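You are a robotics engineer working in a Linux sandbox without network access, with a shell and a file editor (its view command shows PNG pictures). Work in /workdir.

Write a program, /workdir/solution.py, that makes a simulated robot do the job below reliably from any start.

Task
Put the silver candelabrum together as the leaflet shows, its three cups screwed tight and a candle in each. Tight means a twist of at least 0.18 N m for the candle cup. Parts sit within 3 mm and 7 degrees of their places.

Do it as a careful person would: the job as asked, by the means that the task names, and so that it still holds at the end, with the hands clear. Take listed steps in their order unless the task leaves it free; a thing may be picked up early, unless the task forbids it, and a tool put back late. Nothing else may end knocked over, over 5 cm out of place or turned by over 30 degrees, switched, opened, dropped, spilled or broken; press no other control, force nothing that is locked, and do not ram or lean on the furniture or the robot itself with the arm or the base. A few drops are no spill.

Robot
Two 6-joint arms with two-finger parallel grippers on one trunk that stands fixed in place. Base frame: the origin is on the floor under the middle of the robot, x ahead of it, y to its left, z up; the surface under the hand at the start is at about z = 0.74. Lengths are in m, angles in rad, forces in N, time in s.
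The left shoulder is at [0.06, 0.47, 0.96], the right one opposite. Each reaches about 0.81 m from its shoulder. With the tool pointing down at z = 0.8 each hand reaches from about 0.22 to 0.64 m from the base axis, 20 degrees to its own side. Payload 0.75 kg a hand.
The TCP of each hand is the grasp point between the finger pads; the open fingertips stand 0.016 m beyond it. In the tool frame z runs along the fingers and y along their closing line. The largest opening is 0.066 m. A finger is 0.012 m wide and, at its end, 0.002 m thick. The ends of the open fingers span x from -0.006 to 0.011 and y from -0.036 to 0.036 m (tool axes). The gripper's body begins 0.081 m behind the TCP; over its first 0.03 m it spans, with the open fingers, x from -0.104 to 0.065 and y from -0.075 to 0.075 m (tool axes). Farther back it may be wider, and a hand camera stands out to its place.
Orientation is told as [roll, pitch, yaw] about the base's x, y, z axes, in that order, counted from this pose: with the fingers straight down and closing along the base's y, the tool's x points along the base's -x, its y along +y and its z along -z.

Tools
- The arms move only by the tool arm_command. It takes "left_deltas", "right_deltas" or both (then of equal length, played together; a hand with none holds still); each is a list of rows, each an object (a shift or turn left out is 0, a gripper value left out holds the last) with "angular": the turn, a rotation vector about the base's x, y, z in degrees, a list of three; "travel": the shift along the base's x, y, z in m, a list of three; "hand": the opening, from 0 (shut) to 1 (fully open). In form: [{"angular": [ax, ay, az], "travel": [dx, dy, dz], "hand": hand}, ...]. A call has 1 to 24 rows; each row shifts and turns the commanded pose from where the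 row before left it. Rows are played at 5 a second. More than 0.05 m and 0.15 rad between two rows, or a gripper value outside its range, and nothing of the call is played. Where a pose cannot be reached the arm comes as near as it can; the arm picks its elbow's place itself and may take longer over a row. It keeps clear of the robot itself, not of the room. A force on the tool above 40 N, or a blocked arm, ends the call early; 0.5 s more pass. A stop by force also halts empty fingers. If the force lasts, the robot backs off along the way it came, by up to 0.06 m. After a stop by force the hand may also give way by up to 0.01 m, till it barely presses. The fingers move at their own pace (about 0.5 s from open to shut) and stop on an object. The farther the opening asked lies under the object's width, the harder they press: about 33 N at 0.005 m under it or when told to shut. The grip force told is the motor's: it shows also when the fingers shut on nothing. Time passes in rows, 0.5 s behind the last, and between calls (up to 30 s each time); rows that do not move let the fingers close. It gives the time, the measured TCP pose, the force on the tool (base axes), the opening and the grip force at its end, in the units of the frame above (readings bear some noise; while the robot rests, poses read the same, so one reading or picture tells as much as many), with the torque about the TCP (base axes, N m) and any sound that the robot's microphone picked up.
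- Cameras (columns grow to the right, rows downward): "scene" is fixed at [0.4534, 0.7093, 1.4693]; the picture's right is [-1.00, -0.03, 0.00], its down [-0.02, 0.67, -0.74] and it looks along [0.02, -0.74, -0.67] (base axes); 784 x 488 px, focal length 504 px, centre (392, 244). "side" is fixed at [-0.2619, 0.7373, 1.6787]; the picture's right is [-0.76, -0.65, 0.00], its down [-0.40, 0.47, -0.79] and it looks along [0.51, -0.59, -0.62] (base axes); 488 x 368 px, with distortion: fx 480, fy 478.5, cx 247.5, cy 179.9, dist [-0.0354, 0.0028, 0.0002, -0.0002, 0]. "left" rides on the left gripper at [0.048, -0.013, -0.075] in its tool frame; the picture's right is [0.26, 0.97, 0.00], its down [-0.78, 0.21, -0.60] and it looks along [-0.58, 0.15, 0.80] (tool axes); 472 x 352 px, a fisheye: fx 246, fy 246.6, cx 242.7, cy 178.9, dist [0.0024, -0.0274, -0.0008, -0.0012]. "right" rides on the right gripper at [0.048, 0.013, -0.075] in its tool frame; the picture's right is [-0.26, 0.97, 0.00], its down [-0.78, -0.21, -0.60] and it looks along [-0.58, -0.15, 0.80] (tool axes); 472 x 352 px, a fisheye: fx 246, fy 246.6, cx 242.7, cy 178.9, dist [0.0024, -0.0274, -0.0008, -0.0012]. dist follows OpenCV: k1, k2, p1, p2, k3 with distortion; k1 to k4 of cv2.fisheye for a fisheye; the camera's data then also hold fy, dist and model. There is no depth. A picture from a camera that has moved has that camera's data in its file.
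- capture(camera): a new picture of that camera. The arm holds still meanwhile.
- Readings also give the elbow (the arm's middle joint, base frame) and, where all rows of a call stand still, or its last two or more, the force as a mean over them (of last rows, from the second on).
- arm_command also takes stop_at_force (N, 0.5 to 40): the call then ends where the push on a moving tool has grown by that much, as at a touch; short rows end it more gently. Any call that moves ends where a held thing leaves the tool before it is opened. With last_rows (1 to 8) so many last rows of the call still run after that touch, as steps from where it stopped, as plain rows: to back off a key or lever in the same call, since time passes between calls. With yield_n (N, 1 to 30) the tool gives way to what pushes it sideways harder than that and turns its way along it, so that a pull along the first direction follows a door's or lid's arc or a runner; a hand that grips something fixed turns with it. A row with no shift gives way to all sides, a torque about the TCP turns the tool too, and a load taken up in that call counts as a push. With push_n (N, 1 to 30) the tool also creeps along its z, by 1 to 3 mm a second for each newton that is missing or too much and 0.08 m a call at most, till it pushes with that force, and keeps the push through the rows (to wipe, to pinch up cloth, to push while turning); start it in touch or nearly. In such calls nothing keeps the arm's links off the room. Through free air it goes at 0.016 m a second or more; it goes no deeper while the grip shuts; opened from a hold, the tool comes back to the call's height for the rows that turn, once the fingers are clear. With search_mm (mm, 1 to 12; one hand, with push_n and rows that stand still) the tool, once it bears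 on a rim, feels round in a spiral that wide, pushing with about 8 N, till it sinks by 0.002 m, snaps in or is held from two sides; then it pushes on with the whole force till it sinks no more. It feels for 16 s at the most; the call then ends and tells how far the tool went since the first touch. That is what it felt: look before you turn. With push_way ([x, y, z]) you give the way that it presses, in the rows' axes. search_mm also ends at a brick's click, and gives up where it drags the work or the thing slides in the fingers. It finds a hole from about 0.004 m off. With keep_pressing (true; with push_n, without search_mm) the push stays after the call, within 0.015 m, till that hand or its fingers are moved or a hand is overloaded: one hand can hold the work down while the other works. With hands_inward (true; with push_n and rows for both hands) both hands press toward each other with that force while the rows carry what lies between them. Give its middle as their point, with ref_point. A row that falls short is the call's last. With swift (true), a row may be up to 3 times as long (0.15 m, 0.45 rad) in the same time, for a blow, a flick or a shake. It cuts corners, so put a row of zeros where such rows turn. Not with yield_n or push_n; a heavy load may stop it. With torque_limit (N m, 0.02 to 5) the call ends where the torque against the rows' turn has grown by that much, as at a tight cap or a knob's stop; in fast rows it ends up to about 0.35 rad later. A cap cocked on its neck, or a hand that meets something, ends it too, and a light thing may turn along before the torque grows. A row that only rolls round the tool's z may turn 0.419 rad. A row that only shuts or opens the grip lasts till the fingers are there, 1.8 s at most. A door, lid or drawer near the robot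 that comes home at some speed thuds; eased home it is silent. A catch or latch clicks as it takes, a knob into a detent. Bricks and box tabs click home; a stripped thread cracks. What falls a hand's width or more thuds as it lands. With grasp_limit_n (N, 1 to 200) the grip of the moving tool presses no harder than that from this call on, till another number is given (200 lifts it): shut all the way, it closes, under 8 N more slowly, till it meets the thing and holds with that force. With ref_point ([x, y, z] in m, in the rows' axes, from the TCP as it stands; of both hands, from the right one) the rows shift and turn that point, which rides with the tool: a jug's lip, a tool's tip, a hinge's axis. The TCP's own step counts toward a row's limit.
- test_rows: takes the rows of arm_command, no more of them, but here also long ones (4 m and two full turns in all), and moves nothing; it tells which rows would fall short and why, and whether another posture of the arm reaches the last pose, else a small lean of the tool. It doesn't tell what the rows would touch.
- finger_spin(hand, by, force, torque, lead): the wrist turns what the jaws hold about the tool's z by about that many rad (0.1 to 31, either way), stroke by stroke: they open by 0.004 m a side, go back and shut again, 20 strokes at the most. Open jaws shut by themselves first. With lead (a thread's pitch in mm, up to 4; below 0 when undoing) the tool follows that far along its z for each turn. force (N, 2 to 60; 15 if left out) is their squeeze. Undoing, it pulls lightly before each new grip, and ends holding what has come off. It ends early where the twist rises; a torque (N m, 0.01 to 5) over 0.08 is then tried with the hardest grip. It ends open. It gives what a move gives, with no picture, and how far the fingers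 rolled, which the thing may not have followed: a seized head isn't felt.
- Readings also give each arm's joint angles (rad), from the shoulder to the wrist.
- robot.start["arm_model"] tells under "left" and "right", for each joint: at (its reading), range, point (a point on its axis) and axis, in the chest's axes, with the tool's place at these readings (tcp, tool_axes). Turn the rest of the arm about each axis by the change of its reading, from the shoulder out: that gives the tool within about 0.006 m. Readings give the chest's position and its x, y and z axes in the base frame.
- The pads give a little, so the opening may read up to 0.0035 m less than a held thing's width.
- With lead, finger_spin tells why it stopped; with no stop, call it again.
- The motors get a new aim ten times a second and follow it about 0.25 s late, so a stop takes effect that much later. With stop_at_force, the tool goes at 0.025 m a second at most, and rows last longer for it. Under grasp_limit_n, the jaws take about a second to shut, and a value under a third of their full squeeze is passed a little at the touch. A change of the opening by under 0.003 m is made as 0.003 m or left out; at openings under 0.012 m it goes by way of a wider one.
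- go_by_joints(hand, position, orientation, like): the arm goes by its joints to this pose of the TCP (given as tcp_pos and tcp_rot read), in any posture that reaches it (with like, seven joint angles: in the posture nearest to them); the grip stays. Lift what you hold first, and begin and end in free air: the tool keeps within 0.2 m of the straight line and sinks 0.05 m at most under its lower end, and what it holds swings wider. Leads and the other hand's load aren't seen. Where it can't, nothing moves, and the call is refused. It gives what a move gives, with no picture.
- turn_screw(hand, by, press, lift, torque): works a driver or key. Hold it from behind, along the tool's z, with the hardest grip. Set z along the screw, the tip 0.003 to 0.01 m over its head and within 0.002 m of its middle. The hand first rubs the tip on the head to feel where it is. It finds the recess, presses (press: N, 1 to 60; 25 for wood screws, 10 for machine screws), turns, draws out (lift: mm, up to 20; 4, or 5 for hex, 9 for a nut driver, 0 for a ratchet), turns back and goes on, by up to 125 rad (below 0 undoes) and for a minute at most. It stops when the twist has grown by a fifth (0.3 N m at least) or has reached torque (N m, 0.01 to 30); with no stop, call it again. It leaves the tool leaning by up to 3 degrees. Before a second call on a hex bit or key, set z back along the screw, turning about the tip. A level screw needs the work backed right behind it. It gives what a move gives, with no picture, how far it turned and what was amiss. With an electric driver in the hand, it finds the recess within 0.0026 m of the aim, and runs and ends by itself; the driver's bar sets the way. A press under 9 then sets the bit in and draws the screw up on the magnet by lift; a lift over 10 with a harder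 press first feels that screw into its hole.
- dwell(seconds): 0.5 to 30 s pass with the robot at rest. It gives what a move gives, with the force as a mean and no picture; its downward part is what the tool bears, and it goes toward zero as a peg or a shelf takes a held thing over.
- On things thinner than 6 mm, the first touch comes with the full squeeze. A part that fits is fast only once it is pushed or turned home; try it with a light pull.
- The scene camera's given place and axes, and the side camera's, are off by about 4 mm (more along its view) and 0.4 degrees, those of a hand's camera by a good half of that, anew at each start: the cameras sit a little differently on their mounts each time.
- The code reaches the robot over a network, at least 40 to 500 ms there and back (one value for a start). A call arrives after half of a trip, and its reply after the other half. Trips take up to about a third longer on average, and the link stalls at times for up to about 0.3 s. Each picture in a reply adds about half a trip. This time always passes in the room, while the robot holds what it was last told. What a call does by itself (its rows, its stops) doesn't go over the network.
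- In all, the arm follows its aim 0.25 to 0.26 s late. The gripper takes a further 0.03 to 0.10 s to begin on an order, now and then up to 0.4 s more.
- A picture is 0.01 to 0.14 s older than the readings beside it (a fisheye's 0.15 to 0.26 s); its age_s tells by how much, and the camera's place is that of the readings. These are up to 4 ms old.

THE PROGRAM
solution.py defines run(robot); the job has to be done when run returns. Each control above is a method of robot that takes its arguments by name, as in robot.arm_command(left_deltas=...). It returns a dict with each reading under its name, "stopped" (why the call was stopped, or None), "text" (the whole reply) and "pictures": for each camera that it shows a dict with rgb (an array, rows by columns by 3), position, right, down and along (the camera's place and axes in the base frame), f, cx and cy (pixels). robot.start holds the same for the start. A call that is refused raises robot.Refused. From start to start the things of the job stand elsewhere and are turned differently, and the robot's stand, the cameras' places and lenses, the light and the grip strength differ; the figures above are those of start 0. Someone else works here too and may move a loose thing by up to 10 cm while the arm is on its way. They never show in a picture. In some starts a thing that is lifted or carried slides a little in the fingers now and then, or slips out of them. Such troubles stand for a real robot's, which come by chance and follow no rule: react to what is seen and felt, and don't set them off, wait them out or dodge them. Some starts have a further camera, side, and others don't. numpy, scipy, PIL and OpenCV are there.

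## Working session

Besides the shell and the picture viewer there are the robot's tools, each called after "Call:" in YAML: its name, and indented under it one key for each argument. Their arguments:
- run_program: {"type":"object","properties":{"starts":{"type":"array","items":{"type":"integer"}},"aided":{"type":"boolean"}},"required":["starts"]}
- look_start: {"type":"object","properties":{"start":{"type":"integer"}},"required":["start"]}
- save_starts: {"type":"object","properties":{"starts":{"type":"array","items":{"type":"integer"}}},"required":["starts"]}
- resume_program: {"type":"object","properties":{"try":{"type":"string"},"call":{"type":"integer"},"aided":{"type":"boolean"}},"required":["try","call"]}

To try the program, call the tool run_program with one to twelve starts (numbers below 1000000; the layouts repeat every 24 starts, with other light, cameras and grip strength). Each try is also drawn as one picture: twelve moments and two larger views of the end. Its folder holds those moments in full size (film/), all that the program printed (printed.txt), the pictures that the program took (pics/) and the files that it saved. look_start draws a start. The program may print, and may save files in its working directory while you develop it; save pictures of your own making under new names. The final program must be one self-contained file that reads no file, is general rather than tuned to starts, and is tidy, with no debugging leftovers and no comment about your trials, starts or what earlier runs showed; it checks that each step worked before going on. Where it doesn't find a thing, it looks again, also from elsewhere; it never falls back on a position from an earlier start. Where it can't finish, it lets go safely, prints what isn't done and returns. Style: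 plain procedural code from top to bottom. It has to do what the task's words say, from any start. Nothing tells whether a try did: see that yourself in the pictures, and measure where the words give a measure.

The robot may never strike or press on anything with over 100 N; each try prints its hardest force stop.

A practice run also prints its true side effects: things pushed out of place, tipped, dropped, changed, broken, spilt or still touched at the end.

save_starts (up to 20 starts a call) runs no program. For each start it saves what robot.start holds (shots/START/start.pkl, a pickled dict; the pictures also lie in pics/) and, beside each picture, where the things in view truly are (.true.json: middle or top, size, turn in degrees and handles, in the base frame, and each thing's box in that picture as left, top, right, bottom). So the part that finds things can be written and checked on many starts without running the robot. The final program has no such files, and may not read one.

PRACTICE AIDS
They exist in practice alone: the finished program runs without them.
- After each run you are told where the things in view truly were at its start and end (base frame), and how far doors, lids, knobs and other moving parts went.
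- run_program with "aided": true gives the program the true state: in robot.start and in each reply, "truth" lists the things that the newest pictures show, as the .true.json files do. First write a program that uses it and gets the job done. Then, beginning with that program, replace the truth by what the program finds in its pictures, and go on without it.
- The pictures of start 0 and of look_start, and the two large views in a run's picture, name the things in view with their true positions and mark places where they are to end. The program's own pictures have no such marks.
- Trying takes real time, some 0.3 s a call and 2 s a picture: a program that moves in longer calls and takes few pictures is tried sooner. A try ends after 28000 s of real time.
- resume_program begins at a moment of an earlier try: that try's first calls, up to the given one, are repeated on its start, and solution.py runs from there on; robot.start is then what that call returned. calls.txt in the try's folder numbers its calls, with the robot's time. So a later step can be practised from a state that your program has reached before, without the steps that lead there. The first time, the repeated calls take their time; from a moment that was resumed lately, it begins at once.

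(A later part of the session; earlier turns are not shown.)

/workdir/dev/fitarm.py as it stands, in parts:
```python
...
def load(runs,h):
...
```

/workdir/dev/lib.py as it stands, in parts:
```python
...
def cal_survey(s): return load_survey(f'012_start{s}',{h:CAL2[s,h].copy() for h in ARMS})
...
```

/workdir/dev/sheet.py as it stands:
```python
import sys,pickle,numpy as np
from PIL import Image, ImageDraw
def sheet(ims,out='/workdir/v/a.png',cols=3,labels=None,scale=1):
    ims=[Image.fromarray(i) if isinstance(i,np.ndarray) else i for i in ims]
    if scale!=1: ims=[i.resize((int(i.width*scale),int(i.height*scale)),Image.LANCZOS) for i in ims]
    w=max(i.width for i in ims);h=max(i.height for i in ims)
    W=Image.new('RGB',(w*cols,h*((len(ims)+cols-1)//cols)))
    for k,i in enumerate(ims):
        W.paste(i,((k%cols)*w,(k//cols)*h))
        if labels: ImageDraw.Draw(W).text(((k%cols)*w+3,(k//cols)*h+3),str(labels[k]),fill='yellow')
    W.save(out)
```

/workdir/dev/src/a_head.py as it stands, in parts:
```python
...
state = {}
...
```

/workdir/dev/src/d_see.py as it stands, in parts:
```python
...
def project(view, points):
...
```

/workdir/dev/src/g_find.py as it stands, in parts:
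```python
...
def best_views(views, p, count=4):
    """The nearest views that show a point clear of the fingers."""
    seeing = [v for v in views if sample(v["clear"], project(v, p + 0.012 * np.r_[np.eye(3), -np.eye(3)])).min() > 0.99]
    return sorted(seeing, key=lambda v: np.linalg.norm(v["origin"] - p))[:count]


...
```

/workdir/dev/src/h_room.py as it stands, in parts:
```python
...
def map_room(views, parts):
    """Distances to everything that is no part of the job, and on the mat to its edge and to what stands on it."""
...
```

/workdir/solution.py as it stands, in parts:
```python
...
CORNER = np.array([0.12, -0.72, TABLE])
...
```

```bash
cd /workdir; cat dev/src/i_plan.py dev/t6.py
```

```text
# ---------------------------------------------------------------- planning

ORDER = ("collar", "stem", "knop", "branch", "riser", "pan", "cup", "nozzle", "candle")
TRIPLE = ORDER[5:]
# Heights over the foot's underside: where a part ends on the middle socket, and where it begins to slide on.
SEAT = {"collar": 0.026, "stem": 0.042, "knop": 0.090, "branch": 0.117, "riser": 0.126, "pan": 0.152, "cup": 0.154,
        "nozzle": 0.1715, "candle": 0.1735}
MOUTH = dict.fromkeys(ORDER, 0.1635) | {"branch": 0.1725, "nozzle": 0.190, "candle": 0.1935}
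OUTER_DROP = 0.022
# Where a part is gripped: the height on its axis, the place for it on the pads (x and z), and its width there.
GRIP = {"foot": (0.11, 0.003, 0.002, 0.006), "collar": (0.011, 0.003, 0.008, 0.036), "stem": (0.019, 0.003, 0.006, 0.038),
        "knop": (0.0105, 0.003, 0.008, 0.032), "branch": (0.0, 0.003, 0.008, 0.025), "riser": (0.014, 0.003, 0.008, 0.024),
        "pan": (0.0095, 0.003, 0.008, 0.053), "cup": (0.022, 0.0015, 0.005, 0.034), "nozzle": (0.0205, 0.003, 0.008, 0.040),
        "candle": (0.045, 0.003, 0.004, 0.020)}
HOVER = 0.035
HEADINGS = np.radians(np.arange(0, 360, 15))


def sockets(kind):
    return (0, 1, 2) if kind in TRIPLE else (0,)


def socket_places(site, heading):
    """Where each socket's heights are counted from."""
    along = SPAN * rot_z(heading)[:, 0]
    return [spot(site, TABLE), spot(site, TABLE - OUTER_DROP) + along, spot(site, TABLE - OUTER_DROP) - along]


def seated(kind, index):
    axes = rot_z(state["heading"]) if kind == "branch" else np.eye(3)
    return {"kind": kind, "p": state["sockets"][index] + UP * SEAT[kind], "axes": axes}


def world_now(*without):
    parts = [part for part in state["loose"] + [state["foot"]] if not any(part is w for w in without)]
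    return all_posts(parts + [seated(*place) for place in state["done"]])


def world_then(kind, index, part):
    """The obstacles at the time when a part is due on a socket."""
    stage = ORDER.index(kind)
    built = [seated(k, i) for k in ORDER[:stage + 1] for i in sockets(k) if (k, i) != (kind, index)]
    loose_parts = [p for p in state["loose"] if p is not part and ORDER.index(p["kind"]) >= stage]
    return all_posts(built + loose_parts + [dict(state["foot"], p=state["sockets"][0])])


def grips(part):
    """The tool's possible attitudes in a part's axes, each with its class, its pad point and the part's width."""
    kind = part["kind"]
    _, x, z, width = GRIP[kind]
    pad = np.array([x, 0, z])
    if kind == "branch":
        faces = [(attitude(*np.radians([azimuth + swing, 90, roll])), np.array([x, 0, 0.0205]), 0.018)
                 for azimuth in (90, -90) for swing in (0, 20, -20, 35, -35) for roll in (90, -90)]
        flanks = [(attitude(*np.radians([azimuth, lean])), pad, width) for azimuth in (0, 180) for lean in (0, 15, -15)]
        return [(k, *grip) for k, grip in enumerate(faces + flanks)]
    if upright(part):
        return [(lean, attitude(azimuth, np.radians(lean)), pad, width) for lean in (0, 20, 35, 45, 55) for azimuth in HEADINGS]
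    return [(lean, attitude(azimuth, np.radians(lean)), pad, width) for lean in range(-175, 181, 5) for azimuth in (0, np.pi)]


def strain(q):
    """How awkward a posture is: near a limit, or so stretched that the joints stick."""
    margin = np.minimum(q - JOINT_LOW, JOINT_HIGH - q)
    return float(np.exp(-margin / [0.2, 0.1, 0.3, 0.2, 0.15, 0.3]) @ [1, 2, 3, 0.5, 1.5, 0.3])


def judge(arm, p, axes, width, obstacles, rise, limit=np.inf):
    """The cost of coming straight down to a pose; infinite if the arm can't, the hand has no room or it passes a limit."""
    joints = [joints_for(arm, p + UP * h, axes) for h in (0, rise)]
    if joints[0] is None or joints[1] is None or np.abs(joints[0] - joints[1]).max() > 0.7:
        return np.inf
    cost = max(map(strain, joints))
    if cost >= limit:
        return np.inf
    room = clearance([(p + UP * h, axes) for h in (0, rise / 2, rise)], width, obstacles)
    return cost + 3 * np.exp(-room / 0.007) if room > 0.001 else np.inf


def grasp(part, arm, grip):
    """The tool's pose for a grip on a part, with the fingertips kept off the table, and how the part then sits in it."""
    _, turned, pad, width = grip
    axes = part["axes"] @ turned
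    p = part["p"] + GRIP[part["kind"]][0] * part["axes"][:, 2] - axes @ pad
    lowest = p[2] + min(((FINGER_TIP + [0, width / 2, 0]) * [1, side, 1] @ axes[2]).min() for side in (1, -1))
    p = p + axes[:, 2] * min(lowest - TABLE - 0.0014, 0) / max(-axes[2, 2], 0.5)
    top = posts(part)[:, 4].max()
    return {"arm": arm, "grip": grip, "p": p, "axes": axes, "open": min(width + (0.024 if width < 0.01 else 0.015), OPEN),
            "rise": max(0.04, top + 0.018 - lowest),
            "held": {"kind": part["kind"], "p": (part["p"] - p) @ axes, "axes": turned.T}}


def ways_up(part):
    """A part as it lies, and end for end if that makes no difference to it."""
    if part["kind"] not in ("collar", "knop", "riser") or upright(part):
        return [part]
    return [part, dict(part, p=part["p"] + height(part["kind"]) * part["axes"][:, 2], axes=part["axes"] * [-1, 1, -1])]


def pickups(part, obstacles):
    """The cheapest grasp of each class for each arm."""
    best = {}
    for way, lying in enumerate(ways_up(part)):
        own = posts(part)[2:] if part["kind"] == "foot" else np.zeros((0, 5))
        for arm, grip in itertools.product(ARMS, grips(lying)):
            if (lying["axes"] @ grip[1])[2, 2] > -0.5 or gap(part["p"], SHOULDER[arm]) > 0.82:
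                continue
            pick, key = dict(grasp(lying, arm, grip), way=way), (arm, grip[0])
            limit = best[key]["cost"] if key in best else np.inf
            pick["cost"] = judge(arm, pick["p"], pick["axes"], pick["open"], np.r_[obstacles, own], pick["rise"], limit)
            if pick["cost"] < limit:
                best[key] = pick
    return sorted(best.values(), key=lambda pick: pick["cost"])


def holding(held, p, axes):
    """The tool's pose that brings a held part to a pose."""
    tool_axes = axes @ held["axes"].T
    return p - tool_axes @ held["p"], tool_axes


def placement(pick, p, axes, obstacles, rise, extra=lambda heading, pose: 0.0):
    """The cheapest heading at which to bring a held part down to a pose. Returns the cost and the part's axes."""
    best = np.inf, axes
    for heading in HEADINGS:
        turned = rot_z(heading) @ axes
        pose = holding(pick["held"], p, turned)
        cost = judge(pick["arm"], *pose, pick["open"], obstacles, rise, best[0])
        if cost < best[0] and distances(pose[0] + UP * rise + in_tool(pick["held"]) @ pose[1].T, obstacles).min() > 0.004:
            best = min(best, (cost + extra(heading, pose), turned), key=lambda option: option[0])
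    return best


def heading_cost(site, heading):
    """How hard the outer sockets are to reach with the fingers straight down, should the branch turn a little."""
    cost = 0.0
    for slip in (-0.35, 0, 0.35):
        for place in socket_places(site, heading + slip)[1:]:
            cost += min(np.exp((gap(place, SHOULDER[arm]) - 0.55) / 0.02) + 0.3 * (arm != state["busy"]) for arm in ARMS)
            cost += np.exp((0.12 - distances(np.array([spot(place, 1.0)]) + [[0.08, 0, 0]], np.zeros((0, 5)))[0] - 0.08) / 0.01)
    return float(cost)


def mounting(pick, index, obstacles):
    """The cost of putting a held part on a socket, and the part's axes as it goes on."""
    kind, arm, base = pick["held"]["kind"], pick["arm"], state["sockets"][index]
    lean = np.degrees(np.arccos(np.clip(-pick["held"]["axes"][2, 2], -1, 1)))
    if kind == "cup" and lean > 8:
        return np.inf, np.eye(3)

    def extra(heading, pose):
        if kind == "branch":
            return heading_cost(base, heading)
        if kind == "cup":
            return 0.3 * (joints_for(arm, *pose)[5] + 3)
        return 0.02 * abs(lean - 35) if kind in ORDER[:2] else 0.012 * lean

    low = max(SEAT[kind], MOUTH[kind] - 0.02)
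    return placement(pick, base + UP * low, np.eye(3), obstacles, MOUTH[kind] + HOVER - low, extra)


def direct(part, index, known):
    """The cheapest way for one arm to take a part straight to a socket; `known` keeps the mountings worked out so far."""
    obstacles = world_then(part["kind"], index, part)
    best = {"total": np.inf}
    for pick in pickups(part, obstacles):
        if pick["cost"] < best["total"]:
            key = index, pick["arm"], pick["grip"][0]
            if key not in known:
                known[key] = mounting(pick, index, obstacles)
            best = min(best, dict(pick, total=pick["cost"] + known[key][0], goal=known[key][1]), key=lambda p: p["total"])
    return best


def assignment(kind):
    """Pair the loose parts of a kind with its empty sockets. Gives (part, socket, plan) in the order of the sockets."""
    parts, known = [p for p in state["loose"] if p["kind"] == kind], {}
    empty = [i for i in sockets(kind) if (kind, i) not in state["done"]][:len(parts)]
    plans = [{i: direct(part, i, known) for i in empty} for part in parts]

    def cost(k, i):
        return min(plans[k][i]["total"], 20 + gap(parts[k]["p"], state["sockets"][i]))

    order = min(itertools.permutations(range(len(parts)), len(empty)), key=lambda o: sum(map(cost, o, empty)))
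    return [(parts[k], i, plans[k][i]) for k, i in zip(order, empty)]


def free_spots(kind, arm, goal_arm, obstacles):
    """Open places on the mat that one arm can reach, those first that suit the other arm too."""
    spots = plane((0.46, 0.0), (0.22, 0.56), 0.01, TABLE).reshape(-1, 3).astype(float)
    size = 0.03 if kind == "branch" else radius(kind)
    apart = np.hypot(*(spots[:, None, :2] - obstacles[:, :2]).T).T - obstacles[:, 2] - 0.02 * (obstacles[:, 4] > 0.8)
    room = np.minimum(apart.min(1), floor_room(spots)) - size
    own, next_one = (np.linalg.norm((spots - SHOULDER[a])[:, :2], axis=1) for a in (arm, goal_arm))
    cost = 3 * np.exp(-room / 0.025) + np.exp((own - 0.66) / 0.03) + ((next_one - 0.44) / 0.14) ** 2 + 99 * (room < 0.008)
    found = []
    while len(found) < 10 and cost.min() < 20:
        found.append((cost.min(), spots[cost.argmin()]))
        cost[np.linalg.norm(spots - found[-1][1], axis=1) < 0.035] = 99
    return found


def relay(part, index, keep_clear=np.zeros((0, 5))):
    """A grasp and a resting pose that bring a part nearer to going on its socket; None if there is none."""
    kind, known = part["kind"], {}
    now = world_now(part)
    later = np.r_[now, world_then(kind, index, part), keep_clear]
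    goal_arm = min(ARMS, key=lambda arm: gap(SHOULDER[arm], state["sockets"][index]))
    picks = pickups(part, now)
    best = {"total": np.inf}
    for arm in {pick["arm"] for pick in picks}:
        goals = ARMS if kind in ORDER[:5] and arm != goal_arm else (goal_arm,)
        for spot_cost, place in sorted((s for goal in goals for s in free_spots(kind, arm, goal, later)), key=lambda s: s[0]):
            if spot_cost > best["total"] or gap(place, part["p"]) < 0.03 and upright(part):
                continue
            p, axes = resting(kind, place, 0.0, np.pi / 2 if kind == "branch" else 0.0)
            options = [(pick["cost"] + cost, pick, turned) for pick in [k for k in picks if k["arm"] == arm][:14]
                       for cost, turned in [placement(pick, p, axes, now, pick["rise"])] if cost < np.inf]
            if options:
                cost, pick, turned = min(options, key=lambda option: option[0])
                before = dict(part)
                part.update(p=p, axes=turned)
                onward = min(direct(part, index, known)["total"], 12 + 20 * gap(place, SHOULDER[goal_arm]))
                part.update(before)
                best = min(best, dict(pick, total=spot_cost + cost + onward, rest=(p, turned)), key=lambda b: b["total"])
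    return best if best["total"] < np.inf else None


def choose_site():
    """Where to build: well within one arm's reach, near the other's, with room around and few parts in the way."""
    foot, parts = state["foot"], state["loose"]
    state["busy"] = min(ARMS, key=lambda arm: sum(gap(p["p"], SHOULDER[arm]) for p in parts if p["kind"] in TRIPLE))
    sites = np.r_[plane((0.4, 0.0), (0.12, 0.3), 0.01, TABLE).reshape(-1, 3), [spot(foot["p"], TABLE)]]
    near, far = (np.linalg.norm((sites - SHOULDER[arm])[:, :2], axis=1) for arm in (state["busy"], other(state["busy"])))
    cost = ((near - 0.47) / 0.03) ** 2 + np.exp((far - 0.63) / 0.03) + 3 * np.exp((0.075 - floor_room(sites)) / 0.01)
    cost += np.exp((0.33 - sites[:, 0]) / 0.02)
    for x, y, r, _, _ in (posts(part)[-1] for part in parts):
        apart = np.linalg.norm(sites[:, :2] - [x, y], axis=1) - r
        cost += 0.6 * (apart < 0.075) + 0.4 * np.exp(-apart / 0.08)
    cost[-1] -= 1.0
    site = sites[cost.argmin()]
    state["heading"] = min(HEADINGS, key=lambda heading: heading_cost(site, heading))
    state["sockets"] = socket_places(site, state["heading"])
exec(open('/workdir/dev/lib.py').read())
import time,copy
R=pickle.load(open('dev/found.pkl','rb')); M=pickle.load(open('dev/maps.pkl','rb'))
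def d(pick): return '%s%s:%.1f'%(pick['arm'][0],pick['grip'][0],pick['total']) if pick['total']<np.inf else 'NONE'
for s in [int(a) for a in sys.argv[1:]] or (0,2,6,9,13,17):
    state['error']={h:CAL2[s,h].copy() for h in ARMS}; state['room'],state['floor']=M[s]; P=copy.deepcopy(R[s]); t=time.time()
    state.update(foot=[p for p in P if p['kind']=='foot'][0],loose=[p for p in P if p['kind']!='foot'],done=[])
    choose_site(); print('start',s,'site',state['sockets'][0][:2],np.degrees(state['heading']),'foot',state['foot']['p'][:2],[round(k['cost'],1) for k in pickups(state['foot'],world_now(state['foot']))][:3])
    state['foot']['p']=state['sockets'][0]
    for kind in ORDER:
        for _ in range(5):
            A=assignment(kind); bad=[a for a in A if a[2]['total']==np.inf]
            if not bad: break
            part,i,_=bad[0]; r=relay(part,i); print('   relay',kind,i,part['p'][:2].round(2),r and (d(r),r['rest'][0][:2].round(2)),'%.0fs'%(time.time()-t))
            if r is None: break
            part.update(p=r['rest'][0],axes=r['rest'][1])
        if kind=='branch' and A[0][2]['total']<np.inf:
            g=A[0][2]['goal']; state['heading']=np.arctan2(g[1,0],g[0,0]); state['sockets']=socket_places(state['sockets'][0],state['heading']); print('   heading',np.degrees(state['heading']).round())
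        print('  ',kind,[(tuple(a[0]['p'][:2].round(2).tolist()),d(a[2])) for a in A])
    print('   %.0fs'%(time.time()-t))
```

View /workdir/start0/pics/000_scene.png

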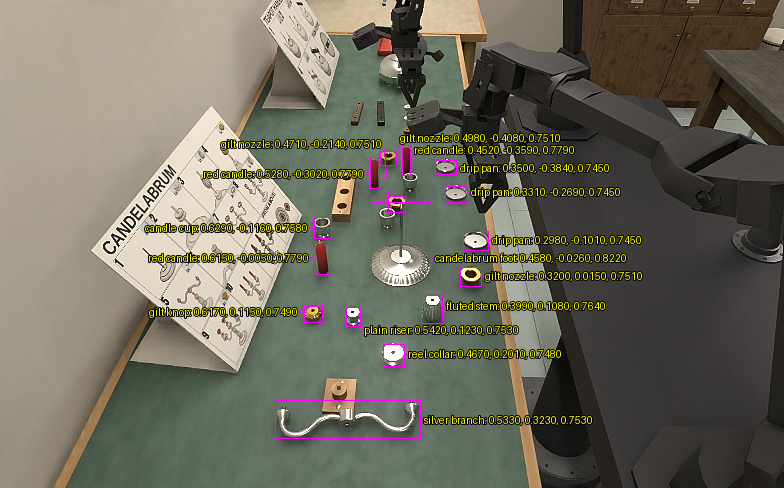

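```bash
cd /workdir; cat dev/t5.py dev/ecommon.py dev/e12.py; ls runs shots 2>/dev/null | head -80
```

```text
exec(open('/workdir/dev/lib.py').read())
import time
R=pickle.load(open('dev/found.pkl','rb')); ims=[]; M={}
for s in (0,2,6,9,13,17):
    V,T=cal_survey(s); t=time.time(); map_room(V,R[s]); print(time.time()-t); M[s]=(state['room'],state['floor'])
    im=np.dstack([np.clip(state['tops']*2500+60,0,255)*(state['tops']>=0),np.clip(state['floor']*600,0,255),np.clip(state['tops']*800,0,255)]).astype(np.uint8)
    im=cv2.resize(im,None,fx=3,fy=3,interpolation=0)
    for x,y,r,_,_ in all_posts(R[s]): cv2.circle(im,(int((y-CORNER[1])/VOXEL*3+1),int((x-CORNER[0])/VOXEL*3+1)),int(r/VOXEL*3),(255,255,255),1)
    ims.append(top(im))
sheet(ims,cols=2); pickle.dump(M,open('dev/maps.pkl','wb'))

PAD = np.array([0.003, 0, 0.008])
def rep(h, point, target, tag):
    note(tag, h, "miss", mm(carried(h, point) - target), "F", state["reply"][h + "_contact_force"], "w", opening(h), state["reply"][h + "_finger_force"])
def arrive(h, point, target, axes):
    glide(h, target + UP * 0.025 - axes @ point, axes, 0.015); rep(h, point, target, " 25")
    glide(h, target + UP * 0.010 - axes @ point, axes, 0.005); rep(h, point, target, " 10")
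    ease_to(h, point, target); rep(h, point, target, "  0"); t = state["reply"]["t"]
    line_up(h, point, target); rep(h, point, target, "  lined %.1f" % (state["reply"]["t"] - t))
def pick(h, xy, z, axes, width, force=25, pad=PAD):
    p = spot(xy, z) - axes @ pad
    swing(h, spot(p, 0.97), axes, width=width)
    arrive(h, pad, spot(xy, z), axes); snap(h, "at")
    set_fingers(h, 0, force); rep(h, pad, spot(xy, z), "shut"); snap(h, "shut")
    return p
def show(*names):
    for t in snap("scene")["truth"]:
        if any(n in t["name"] for n in names): note("   ", t["name"], t["centre"], t["yaw"], t["tilt"], t["foot_top_z"])
def thread(h, point, mouth, B, seat, watch=True):
    swing(h, mouth + UP * .045 - B @ point, B)
    arrive(h, point, mouth + UP * .003, B); snap(h, "over"); snap(other(h), "over")
    ok = feel_in(h, point, mouth); snap(other(h), "felt")
    if not ok: raise RuntimeError("not in")
    here = carried(h, point)
    while here[2] > seat + .004:
        t = spot(here, max(seat, here[2] - .02)); ease_to(h, point, t, 0.005, learn=False); rep(h, point, spot(mouth, t[2]), "  down")
        z = carried(h, point)[2]
        if z > here[2] - .002: break
        here = spot(here, z)
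def away(h, width, back=0.04, top=0.98):
    set_fingers(h, width); p, B = tool(h); glide(h, p - B[:, 2] * back, B, 0.01); glide(h, spot(p - B[:, 2] * back, top), B)
def choose(h, xy, z, lean, top=0.97, offs=(0, 20, -20, 40, -40, 60, -60, 80, -80)):
    for o in offs:
        A = attitude(bearing(h, xy) + np.radians(o), np.radians(lean))
        if all(joints_for(h, spot(xy, zz) - A @ PAD, A) is not None for zz in (z, (z + top) / 2, top)): return A
    raise RuntimeError("no attitude %s %s" % (h, xy))
def cupz(h):
    v = take_view(h); best = None
    for z in np.arange(.884, .896, .002):
        r = fit([v], "cup", (np.array([.3683, -.1083, z]), np.eye(3)), loose([.002, .002, .002]), 0.002, False)
        if best is None or r[1] > best[1]: best = r
    note("   cup", mm(best[0][0]), round(best[1], 2))
def roll(h, by, step=0.41, **kw):
    n = int(abs(by) / step) + 1; z = state["aim"][h][1][:, 2]; t = state["reply"]["t"]; q = read_joints(h)[5]
    ok = command(h, [{"angular": np.degrees(z * by / n).tolist()} for _ in range(n)], **kw)
    r = state["reply"]; note("roll %.2f" % by, kw, "dt %.1f" % (r["t"] - t), "did %.3f" % (read_joints(h)[5] - q), "T", r[h + "_ft_torque"], "F", r[h + "_contact_force"], "w", opening(h), mm(tool(h)[0]), extra()); return ok
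def regrip(h):
    set_fingers(h, 0.045); roll(h, -2.8 - read_joints(h)[5]); set_fingers(h, 0)

def step(h, by):
    z = state["aim"][h][1][:, 2]
    command(h, [{"angular": np.degrees(z * by).tolist()}])
    r = state["reply"]; lag = turn_between(read_pose(h)[1], state["aim"][h][1]) @ z
    t1 = r[h + "_ft_torque"][2]; r2 = state["robot"].dwell(seconds=0.5)
    note("step", by, "q6 %.3f lag %.3f" % (read_joints(h)[5], lag), "T", t1, r2[h + "_ft_torque"][2], "F", r2.get(h + "_mean force"), "w", opening(h), r[h + "_finger_force"], mm(tool(h)[0]), extra())
def main(robot):
    begin(robot, 9); h = "right"
    set_fingers(h, 0, 200)
    command(h, [{"travel": [0, 0, -0.014]}, {}])
    for k in range(24):
        step(h, 0.1)
        if k % 4 == 3: show("foot")
    command(h, [{"travel": [0, 0, 0.014]}, {}]); set_fingers(h, 0.045); set_fingers(h, 0); command(h, [{"travel": [0, 0, -0.014]}, {}])
    for k in range(20):
        step(h, -0.1)
        if k % 4 == 3: show("foot")
runs:
003_start0
004_start0
004_start17
004_start9
005_start9
006_start17
006_start9
007_start9
008_start9
009_start9
010_start9
011_start9
012_start0
012_start13
012_start17
012_start2
012_start6
012_start9
013_start9
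014_start9
015_start9
016_start9
017_start9
018_start9
019_start0
019_start24
019_start33
019_start48
019_start9

shots:
0
1
10
11
12
13
14
15
16
17
18
19
2
20
21
22
23
3
4
5
6
7
8
9
```

```bash
cd /workdir; python3 - <<'E'
import json,glob
for s in range(24):
    T={}
    for f in glob.glob(f'shots/{s}/pics/*.true.json'):
        j=json.load(open(f))
        for t in (j if isinstance(j,list) else j.get('things',[])):
            T[(t['name'],tuple(t.get('centre',t.get('top',[]))))]=t
    if s==0: print(sorted({k[0] for k in T})); print(list(T.values())[0])
    print(s,[(t['name'][:12],[round(x,2) for x in t['centre']],[round(x,2) for x in t['size']],t.get('yaw')) for t in T.values() if not any(k in t['name'] for k in ('candle','nozzle','pan','collar','stem','knop','riser'))])
E
python3 dev/t5.py
```

```text
['candelabrum foot', 'candle cup', 'drip pan', 'fluted stem', 'gilt knop', 'gilt nozzle', 'plain riser', 'red candle', 'reel collar', 'silver branch']
{'name': 'candelabrum foot', 'centre': [0.458, -0.026, 0.822], 'size': [0.124, 0.124, 0.164], 'yaw': 48.0, 'tilt': 0, 'foot_top_z': [0.74, 0.903], 'box': [113, 65, 192, 143]}
0 [('candelabrum ', [0.46, -0.03, 0.82], [0.12, 0.12, 0.16], 48.0), ('silver branc', [0.53, 0.32, 0.75], [0.22, 0.03, 0.05], 5.0)]
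1 [('candelabrum ', [0.5, 0.23, 0.82], [0.12, 0.12, 0.16], 96.0), ('silver branc', [0.57, 0.33, 0.75], [0.22, 0.03, 0.05], 98.0)]
2 [('candelabrum ', [0.55, 0.0, 0.82], [0.12, 0.12, 0.16], -67.0), ('silver branc', [0.49, 0.28, 0.75], [0.22, 0.03, 0.05], 107.0)]
3 [('candelabrum ', [0.44, 0.04, 0.82], [0.12, 0.12, 0.16], 8.0), ('silver branc', [0.59, 0.22, 0.75], [0.22, 0.03, 0.05], -113.0)]
4 [('candelabrum ', [0.5, 0.02, 0.82], [0.12, 0.12, 0.16], 175.0), ('silver branc', [0.49, 0.28, 0.75], [0.22, 0.03, 0.05], 26.0)]
5 [('candelabrum ', [0.49, 0.05, 0.82], [0.12, 0.12, 0.16], 87.0), ('silver branc', [0.52, 0.32, 0.75], [0.22, 0.03, 0.05], -157.0)]
6 [('candelabrum ', [0.45, 0.09, 0.82], [0.12, 0.12, 0.16], -56.0), ('silver branc', [0.53, 0.4, 0.76], [0.22, 0.03, 0.05], 89.0)]
7 [('candelabrum ', [0.41, 0.16, 0.82], [0.12, 0.12, 0.16], -179.0), ('silver branc', [0.67, 0.28, 0.75], [0.22, 0.03, 0.05], -84.0)]
8 [('candelabrum ', [0.52, -0.03, 0.82], [0.12, 0.12, 0.16], -7.0), ('silver branc', [0.6, 0.34, 0.75], [0.22, 0.03, 0.05], 136.0)]
9 [('candelabrum ', [0.34, -0.17, 0.82], [0.12, 0.12, 0.16], -11.0), ('silver branc', [0.51, 0.42, 0.75], [0.22, 0.03, 0.05], 153.0)]
10 [('candelabrum ', [0.49, 0.08, 0.82], [0.12, 0.12, 0.16], 6.0), ('silver branc', [0.6, 0.3, 0.75], [0.22, 0.03, 0.05], -24.0)]
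11 [('candelabrum ', [0.39, -0.04, 0.82], [0.12, 0.12, 0.16], 109.0), ('silver branc', [0.54, 0.27, 0.75], [0.22, 0.03, 0.05], -122.0)]
12 [('candelabrum ', [0.56, 0.12, 0.82], [0.12, 0.12, 0.16], 7.0), ('silver branc', [0.56, 0.27, 0.75], [0.22, 0.03, 0.05], -6.0)]
13 [('candelabrum ', [0.37, -0.1, 0.82], [0.12, 0.12, 0.16], 94.0), ('silver branc', [0.42, 0.06, 0.75], [0.22, 0.03, 0.05], 143.0)]
14 [('candelabrum ', [0.54, 0.07, 0.82], [0.12, 0.12, 0.16], -61.0), ('silver branc', [0.6, 0.35, 0.75], [0.22, 0.03, 0.05], 91.0)]
15 [('candelabrum ', [0.45, -0.04, 0.82], [0.12, 0.12, 0.16], 14.0), ('silver branc', [0.62, 0.36, 0.75], [0.22, 0.03, 0.05], 76.0)]
16 [('candelabrum ', [0.45, -0.04, 0.82], [0.12, 0.12, 0.16], 167.0), ('silver branc', [0.62, 0.32, 0.75], [0.22, 0.03, 0.05], 119.0)]
17 [('candelabrum ', [0.4, -0.21, 0.82], [0.12, 0.12, 0.16], -7.0), ('silver branc', [0.55, 0.3, 0.75], [0.22, 0.03, 0.05], -115.0)]
18 [('candelabrum ', [0.49, 0.01, 0.82], [0.12, 0.12, 0.16], -84.0), ('silver branc', [0.59, 0.32, 0.75], [0.22, 0.03, 0.05], 128.0)]
19 [('candelabrum ', [0.52, 0.04, 0.82], [0.12, 0.12, 0.16], 170.0), ('silver branc', [0.36, 0.33, 0.75], [0.22, 0.03, 0.05], 38.0)]
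20 [('candelabrum ', [0.46, 0.03, 0.82], [0.12, 0.12, 0.16], -85.0), ('silver branc', [0.62, 0.26, 0.75], [0.22, 0.03, 0.05], 49.0)]
21 [('candelabrum ', [0.58, 0.08, 0.82], [0.12, 0.12, 0.16], 92.0), ('silver branc', [0.57, 0.44, 0.75], [0.22, 0.03, 0.05], -49.0)]
22 [('candelabrum ', [0.43, 0.2, 0.82], [0.12, 0.12, 0.16], -7.0), ('silver branc', [0.51, 0.11, 0.75], [0.22, 0.03, 0.05], 88.0)]
23 [('candelabrum ', [0.52, -0.0, 0.82], [0.12, 0.12, 0.16], -93.0), ('silver branc', [0.47, 0.4, 0.75], [0.22, 0.03, 0.05], 96.0)]
1.7913217544555664
1.719717264175415
1.875507116317749
1.757824420928955
1.761540174484253
1.643629789352417
```

View /workdir/v/a.png

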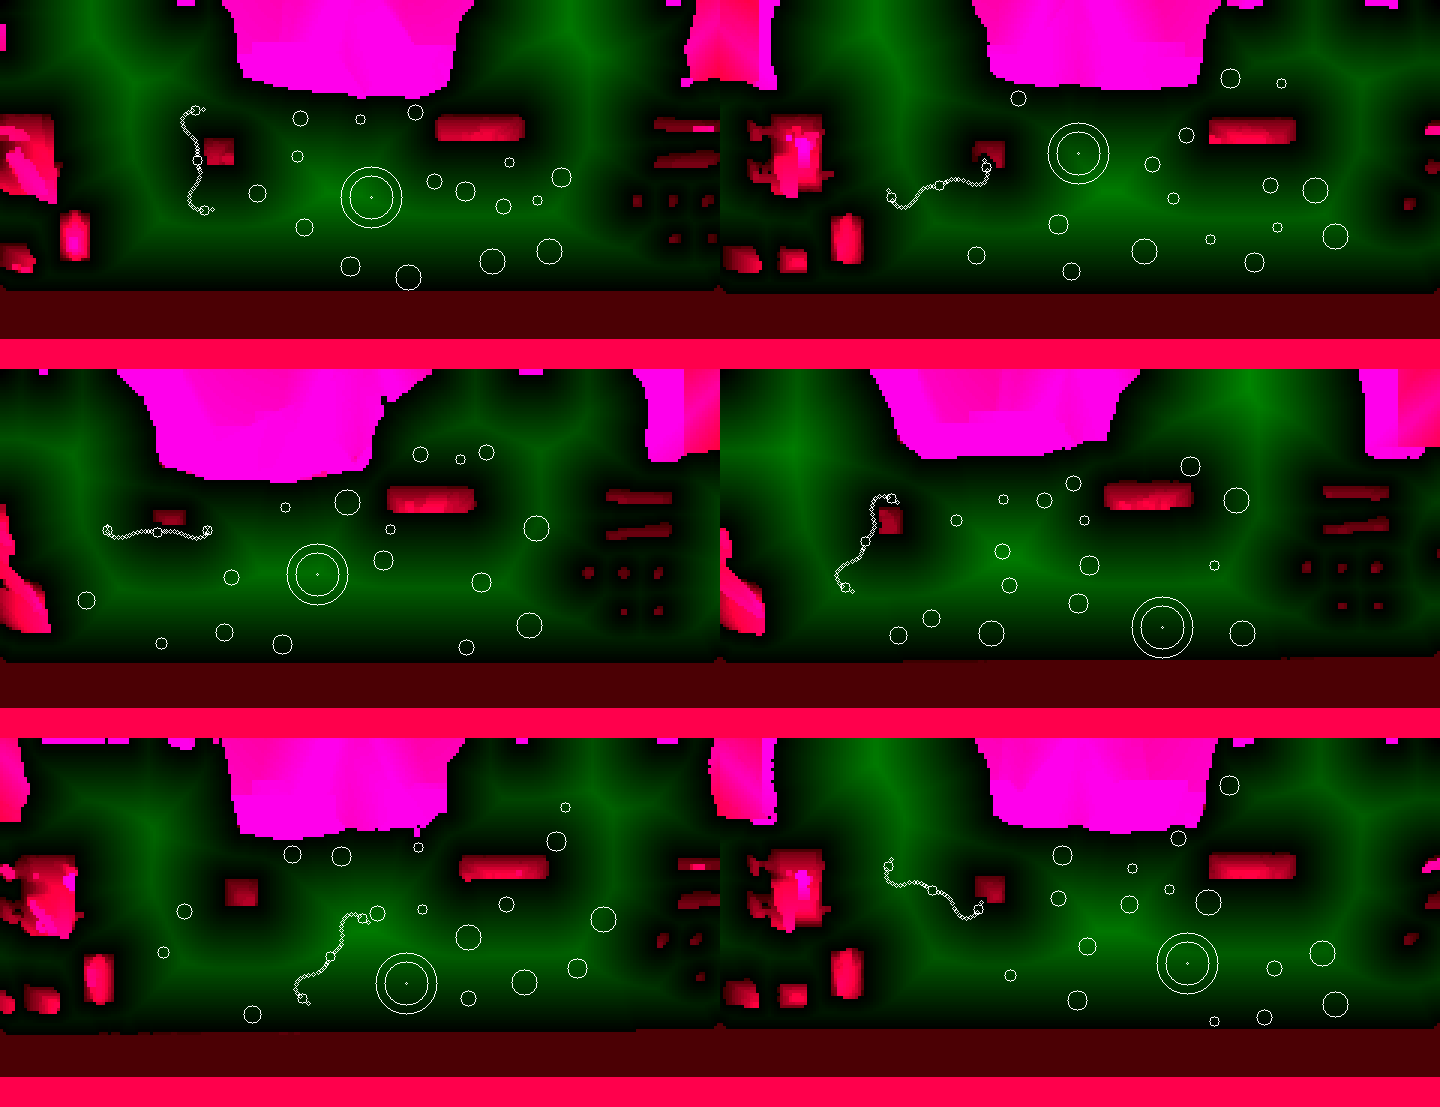

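```bash
cd /workdir; cat > dev/t7.py <<'E'
exec(open('/workdir/dev/lib.py').read())
R=pickle.load(open('dev/found.pkl','rb')); ims=[]
for s in (0,6):
    V,T=cal_survey(s); map_room(V,R[s]); b=[p for p in R[s] if p['kind']=='branch'][0]; print(b['p'],b['axes'])
    i,j=((b['p']-CORNER)[:2]/VOXEL).astype(int); print((state['tops'][i-6:i+14,j-16:j+4]*1000).clip(0).astype(int)[::-1,::-1])
    for v in best_views(V,b['p'],4):
        uv=project(v,b['p']); k=3.0; M=np.array([[k,0,180-k*uv[0]],[0,k,180-k*uv[1]]]); ims.append(cv2.warpAffine(np.clip(255*(v['rgb']/255)**.8,0,255).astype(np.uint8),M,(360,360),flags=cv2.INTER_CUBIC))
sheet(ims,cols=4)
E
python3 dev/t7.py
```

```text
[0.5347 0.3235 0.7539] [[ 0.9963 -0.0042  0.0861]
 [ 0.0862  0.0209 -0.9961]
 [ 0.0024  0.9998  0.0212]]
[[ 0  0  0  0  0  0  0  0  0  0  0  0  0  0  0  0  0  0  0  0]
 [ 0  0  0  0  0  0  0  0  0  0  0  0  0  0  0  0  0  0  0  0]
 [ 0  0  0  0  0  0  0  0  0  0  0  0  0  0  0  0  0  0  0  0]
 [ 0  0  0  0  0  0  0  0  0  0  0  0  0  0  0  0  0  0  0  0]
 [ 0  0  0  0  0  0  0  0  0  0  0  0  0  0  0  0  0  0  0  0]
 [ 0  0  0  0  0  0  0  0  0  0  0  0  0  0  0  0  0  0  0  0]
 [ 0  0  0  0  0  6 12 12  6  6  6  6  6  6  6  0  0  0  0  0]
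 [ 0  0  0  0  0 12 18 18 24 24 18 18 18 18 12  0  0  0  0  0]
 [ 0  0  0  0  0 24 24 24 30 30 30 30 24 18 18  0  0  0  0  0]
 [ 0  0  0  0  0 24 36 36 36 36 36 36 24 18 18  0  0  0  0  0]
 [ 0  0  0  0  0 36 36 42 42 42 42 36 24 24 24  0  0  0  0  0]
 [ 0  0  0  0  0 36 42 48 48 48 42 36 48 48 42  0  0  0  0  0]
 [ 0  0  0  0  0  0 48 48 54 54 48 60 60 60 60  0  0  0  0  0]
 [ 0  0  0  0  0  0 54 54 54 54 48 60 60 60 60  0  0  0  0  0]
 [ 0  0  0  0  0  0 54 54 54 54 42 36 54 54 54  0  0  0  0  0]
 [ 0  0  0  0  0  0  0  0  0  0  0  0  0  0  0  0  0  0  0  0]
 [ 0  0  0  0  0  0  0  0  0  0  0  0  0  0  0  0  0  0  0  0]
 [ 0  0  0  0  0  0  0  0  0  0  0  0  0  0  0  0  0  0  0  0]
 [ 0  0  0  0  0  0  0  0  0  0  0  0  0  0  0  0  0  0  0  0]
 [ 0  0  0  0  0  0  0  0  0  0  0  0  0  0  0  0  0  0  0  0]]
[0.5298 0.4026 0.7622] [[ 0.0073 -0.855   0.5185]
 [ 1.      0.0074 -0.0018]
 [-0.0022  0.5185  0.8551]]
[[ 0  0  0  0  0  0  0  0  0  0  0  0  0  0  0  0  0  0  0  0]
 [ 0  0  0  0  0  0  0  0  0  0  0  0  0  0  0  0  0  0  0  0]
 [ 0  0  0  0  0  0  0  0  0  0  0  0  0  0  0  0  0  0  0  0]
 [ 0  0  0  0  0  0  0  0  0  0  0  0  0  0  0  0  0  0  0  0]
 [ 0  0  0  0  0  0  0  0  0  0  0  0  0  0  0  0  0  0  0  0]
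 [ 0  0  0  0  0  0  0  0  0  0  0  0  0  0  0  0  0  0  0  0]
 [ 0  0  6 12 12 12 12 12 12 12 12 12  6  0  0  0  0  0  0  0]
 [ 0  0  6 18 18 18 18 18 18 18 18 18  6  0  0  0  0  0  0  0]
 [ 0  0  6 18 24 24 30 30 30 30 30 18  6  0  0  0  0  0  0  0]
 [ 0  0  6 18 24 30 36 36 36 36 30 24  6  0  0  0  0  0  0  0]
 [ 0  0  0  0  0 30 36 36 36 36 30 24  6  0  0  0  0  0  0  0]
 [ 0  0  0  0  0  0  0  0  0  0  0  0  0  0  0  0  0  0  0  0]
 [ 0  0  0  0  0  0  0  0  0  0  0  0  0  0  0  0  0  0  0  0]
 [ 0  0  0  0  0  0  0  0  0  0  0  0  0  0  0  0  0  0  0  0]
 [ 0  0  0  0  0  0  0  0  0  0  0  0  0  0  0  0  0  0  0  0]
 [ 0  0  0  0  0  0  0  0  0  0  0  0  0  0  0  0  0  0  0  0]
 [ 0  0  0  0  0  0  0  0  0  0  0  0  0  0  0  0  0  0  0  0]
 [ 0  0  0  0  0  0  0  0  0  0  0  0  0  0  0  0  0  0  0  0]
 [ 0  0  0  0  0  0  0  0  0  0  0  0  0  0  0  0  0  0  0  0]
 [ 0  0  0  0  0  0  0  0  0  0  0  0  0  0  0  0  0  0  0  0]]
```

View /workdir/v/a.png

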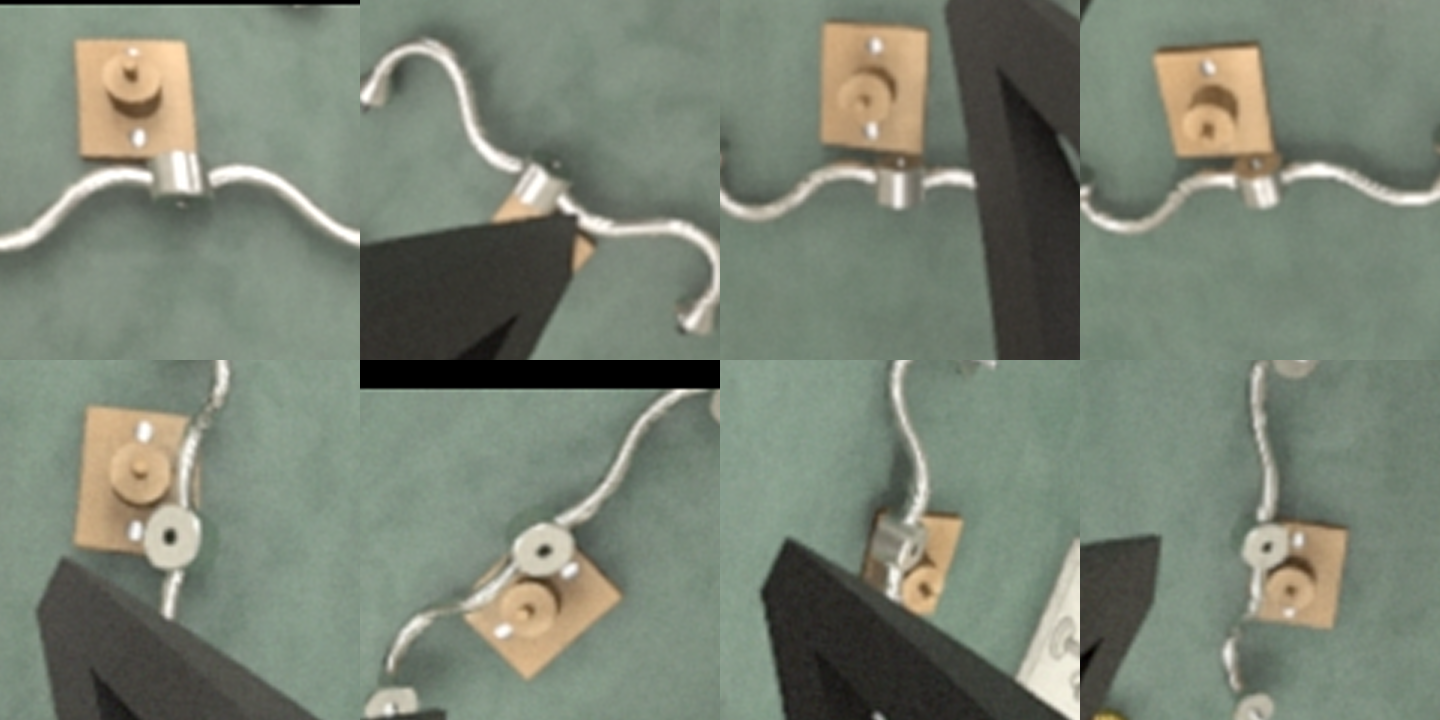

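```bash
cd /workdir; python3 - <<'E'
import json,glob,pickle,numpy as np
st=pickle.load(open('shots/0/start.pkl','rb')); am=st['arm_model']['left']
print([j['range'] for j in am['joints']] if 'joints' in am else am)
for s in range(24):
    T={}
    for f in glob.glob(f'shots/{s}/pics/*.true.json'):
        j=json.load(open(f))
        for t in (j if isinstance(j,list) else j.get('things',[])):
            T[(t['name'],tuple(t['centre']))]=t
    L=sorted([(min(np.hypot(t['centre'][0]-.06,t['centre'][1]-y) for y in (.47,-.47)),t['name'].split()[-1],t['centre'][:2],t['tilt']) for t in T.values()],reverse=True)
    print(s,len(L),[(round(float(d),3),n,c) for d,n,c,_ in L[:3]],[(n,t) for _,n,_,t in L if t>3])
E
```

```text
{'at': [0.92817, 0.40352, 0.0, 1.15296, 0.0, 1.5982, 0.92572], 'range': [[-3.05433, 3.05433], [-1.81514, 1.22173], [0.0, 0.0], [0.03491, 3.10669], [-3.05433, 3.05433], [-1.8326, 2.19911], [-3.05433, 3.05433]], 'point': [[0.06, 0.47, -0.048], [0.06, 0.47, 0.0], [0.06, 0.47, 0.0], [0.1634, 0.3319, 0.2525], [0.2833, 0.1718, 0.2554], [0.3432, 0.0917, 0.2568], [0.3424, 0.0928, 0.1521]], 'axis': [[0.0, 0.0, -1.0], [0.8005, 0.5993, 0.0], [0.0, 0.0, 0.0], [0.8005, 0.5993, 0.0], [-0.5992, 0.8004, -0.0144], [0.8005, 0.5993, 0.0], [0.0078, -0.0104, 0.9999]], 'slides': [False, False, False, False, False, False, False], 'tcp': [0.3417, 0.0938, 0.0571], 'tool_axes': [[-1.0, 0.0016, 0.007], [0.0017, 0.9999, 0.0103], [-0.007, 0.0104, -0.9999]]}
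0 16 [(0.724, 'candle', [0.615, -0.005]), (0.67, 'cup', [0.629, -0.116]), (0.661, 'knop', [0.617, 0.115])] [('branch', 90)]
1 16 [(0.554, 'pan', [0.431, 0.059]), (0.538, 'nozzle', [0.527, -0.202]), (0.534, 'pan', [0.415, -0.071])] [('branch', 90)]
2 16 [(0.694, 'knop', [0.661, 0.122]), (0.678, 'foot', [0.551, 0.002]), (0.665, 'nozzle', [0.703, -0.301])] [('branch', 80)]
3 16 [(0.714, 'candle', [0.619, -0.026]), (0.703, 'collar', [0.611, 0.033]), (0.696, 'cup', [0.648, -0.098])] [('branch', 90)]
4 16 [(0.662, 'collar', [0.648, 0.166]), (0.634, 'foot', [0.504, 0.018]), (0.602, 'nozzle', [0.653, -0.367])] [('branch', 90)]
5 16 [(0.742, 'candle', [0.758, -0.219]), (0.679, 'stem', [0.61, 0.072]), (0.678, 'nozzle', [0.678, -0.191])] [('branch', 90)]
6 16 [(0.694, 'pan', [0.591, 0.023]), (0.674, 'candle', [0.678, -0.202]), (0.666, 'cup', [0.69, -0.254])] [('branch', 35)]
7 16 [(0.71, 'nozzle', [0.633, -0.05]), (0.643, 'nozzle', [0.684, -0.314]), (0.639, 'cup', [0.533, -0.041])] [('branch', 90)]
8 16 [(0.662, 'candle', [0.597, 0.083]), (0.646, 'nozzle', [0.693, -0.342]), (0.636, 'cup', [0.646, -0.222])] [('branch', 90)]
9 16 [(0.668, 'cup', [0.59, 0.063]), (0.667, 'candle', [0.549, -0.016]), (0.643, 'nozzle', [0.656, -0.229])] [('branch', 90)]
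10 16 [(0.706, 'riser', [0.627, -0.049]), (0.681, 'nozzle', [0.638, -0.11]), (0.68, 'candle', [0.704, -0.251])] [('branch', 90)]
11 16 [(0.669, 'candle', [0.715, -0.336]), (0.629, 'stem', [0.542, 0.066]), (0.627, 'candle', [0.636, -0.223])] [('branch', 90)]
12 16 [(0.722, 'nozzle', [0.644, -0.045]), (0.692, 'cup', [0.663, -0.131]), (0.663, 'candle', [0.552, -0.026])] [('branch', 90)]
13 16 [(0.713, 'nozzle', [0.621, 0.03]), (0.675, 'candle', [0.639, -0.124]), (0.662, 'stem', [0.627, 0.128])] [('branch', 90)]
14 16 [(0.695, 'nozzle', [0.709, -0.221]), (0.632, 'candle', [0.54, -0.059]), (0.62, 'foot', [0.537, 0.074])] [('branch', 90)]
15 16 [(0.745, 'candle', [0.658, 0.026]), (0.692, 'cup', [0.586, 0.021]), (0.666, 'pan', [0.654, -0.169])] [('branch', 90)]
16 16 [(0.677, 'stem', [0.576, -0.031]), (0.628, 'nozzle', [0.672, -0.329]), (0.607, 'nozzle', [0.551, 0.113])] [('branch', 90)]
17 16 [(0.719, 'nozzle', [0.758, -0.299]), (0.707, 'nozzle', [0.618, 0.036]), (0.646, 'candle', [0.592, -0.104])] [('branch', 90)]
18 16 [(0.695, 'pan', [0.608, -0.043]), (0.667, 'nozzle', [0.625, -0.115]), (0.64, 'candle', [0.67, -0.278])] [('branch', 90)]
19 16 [(0.627, 'foot', [0.515, 0.038]), (0.543, 'cup', [0.562, -0.263]), (0.531, 'stem', [0.368, -0.037])] [('branch', 90)]
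20 16 [(0.692, 'nozzle', [0.595, -0.031]), (0.671, 'nozzle', [0.718, -0.337]), (0.646, 'collar', [0.606, 0.125])] [('branch', 90)]
21 16 [(0.65, 'foot', [0.581, 0.081]), (0.626, 'riser', [0.482, 0.008]), (0.599, 'candle', [0.56, -0.14])] [('branch', 90)]
22 16 [(0.718, 'candle', [0.749, -0.269]), (0.71, 'nozzle', [0.616, 0.028]), (0.697, 'nozzle', [0.618, -0.053])] [('branch', 90)]
23 16 [(0.723, 'cup', [0.648, 0.049]), (0.693, 'candle', [0.742, -0.349]), (0.654, 'foot', [0.516, -0.001])] [('branch', 90)]
```

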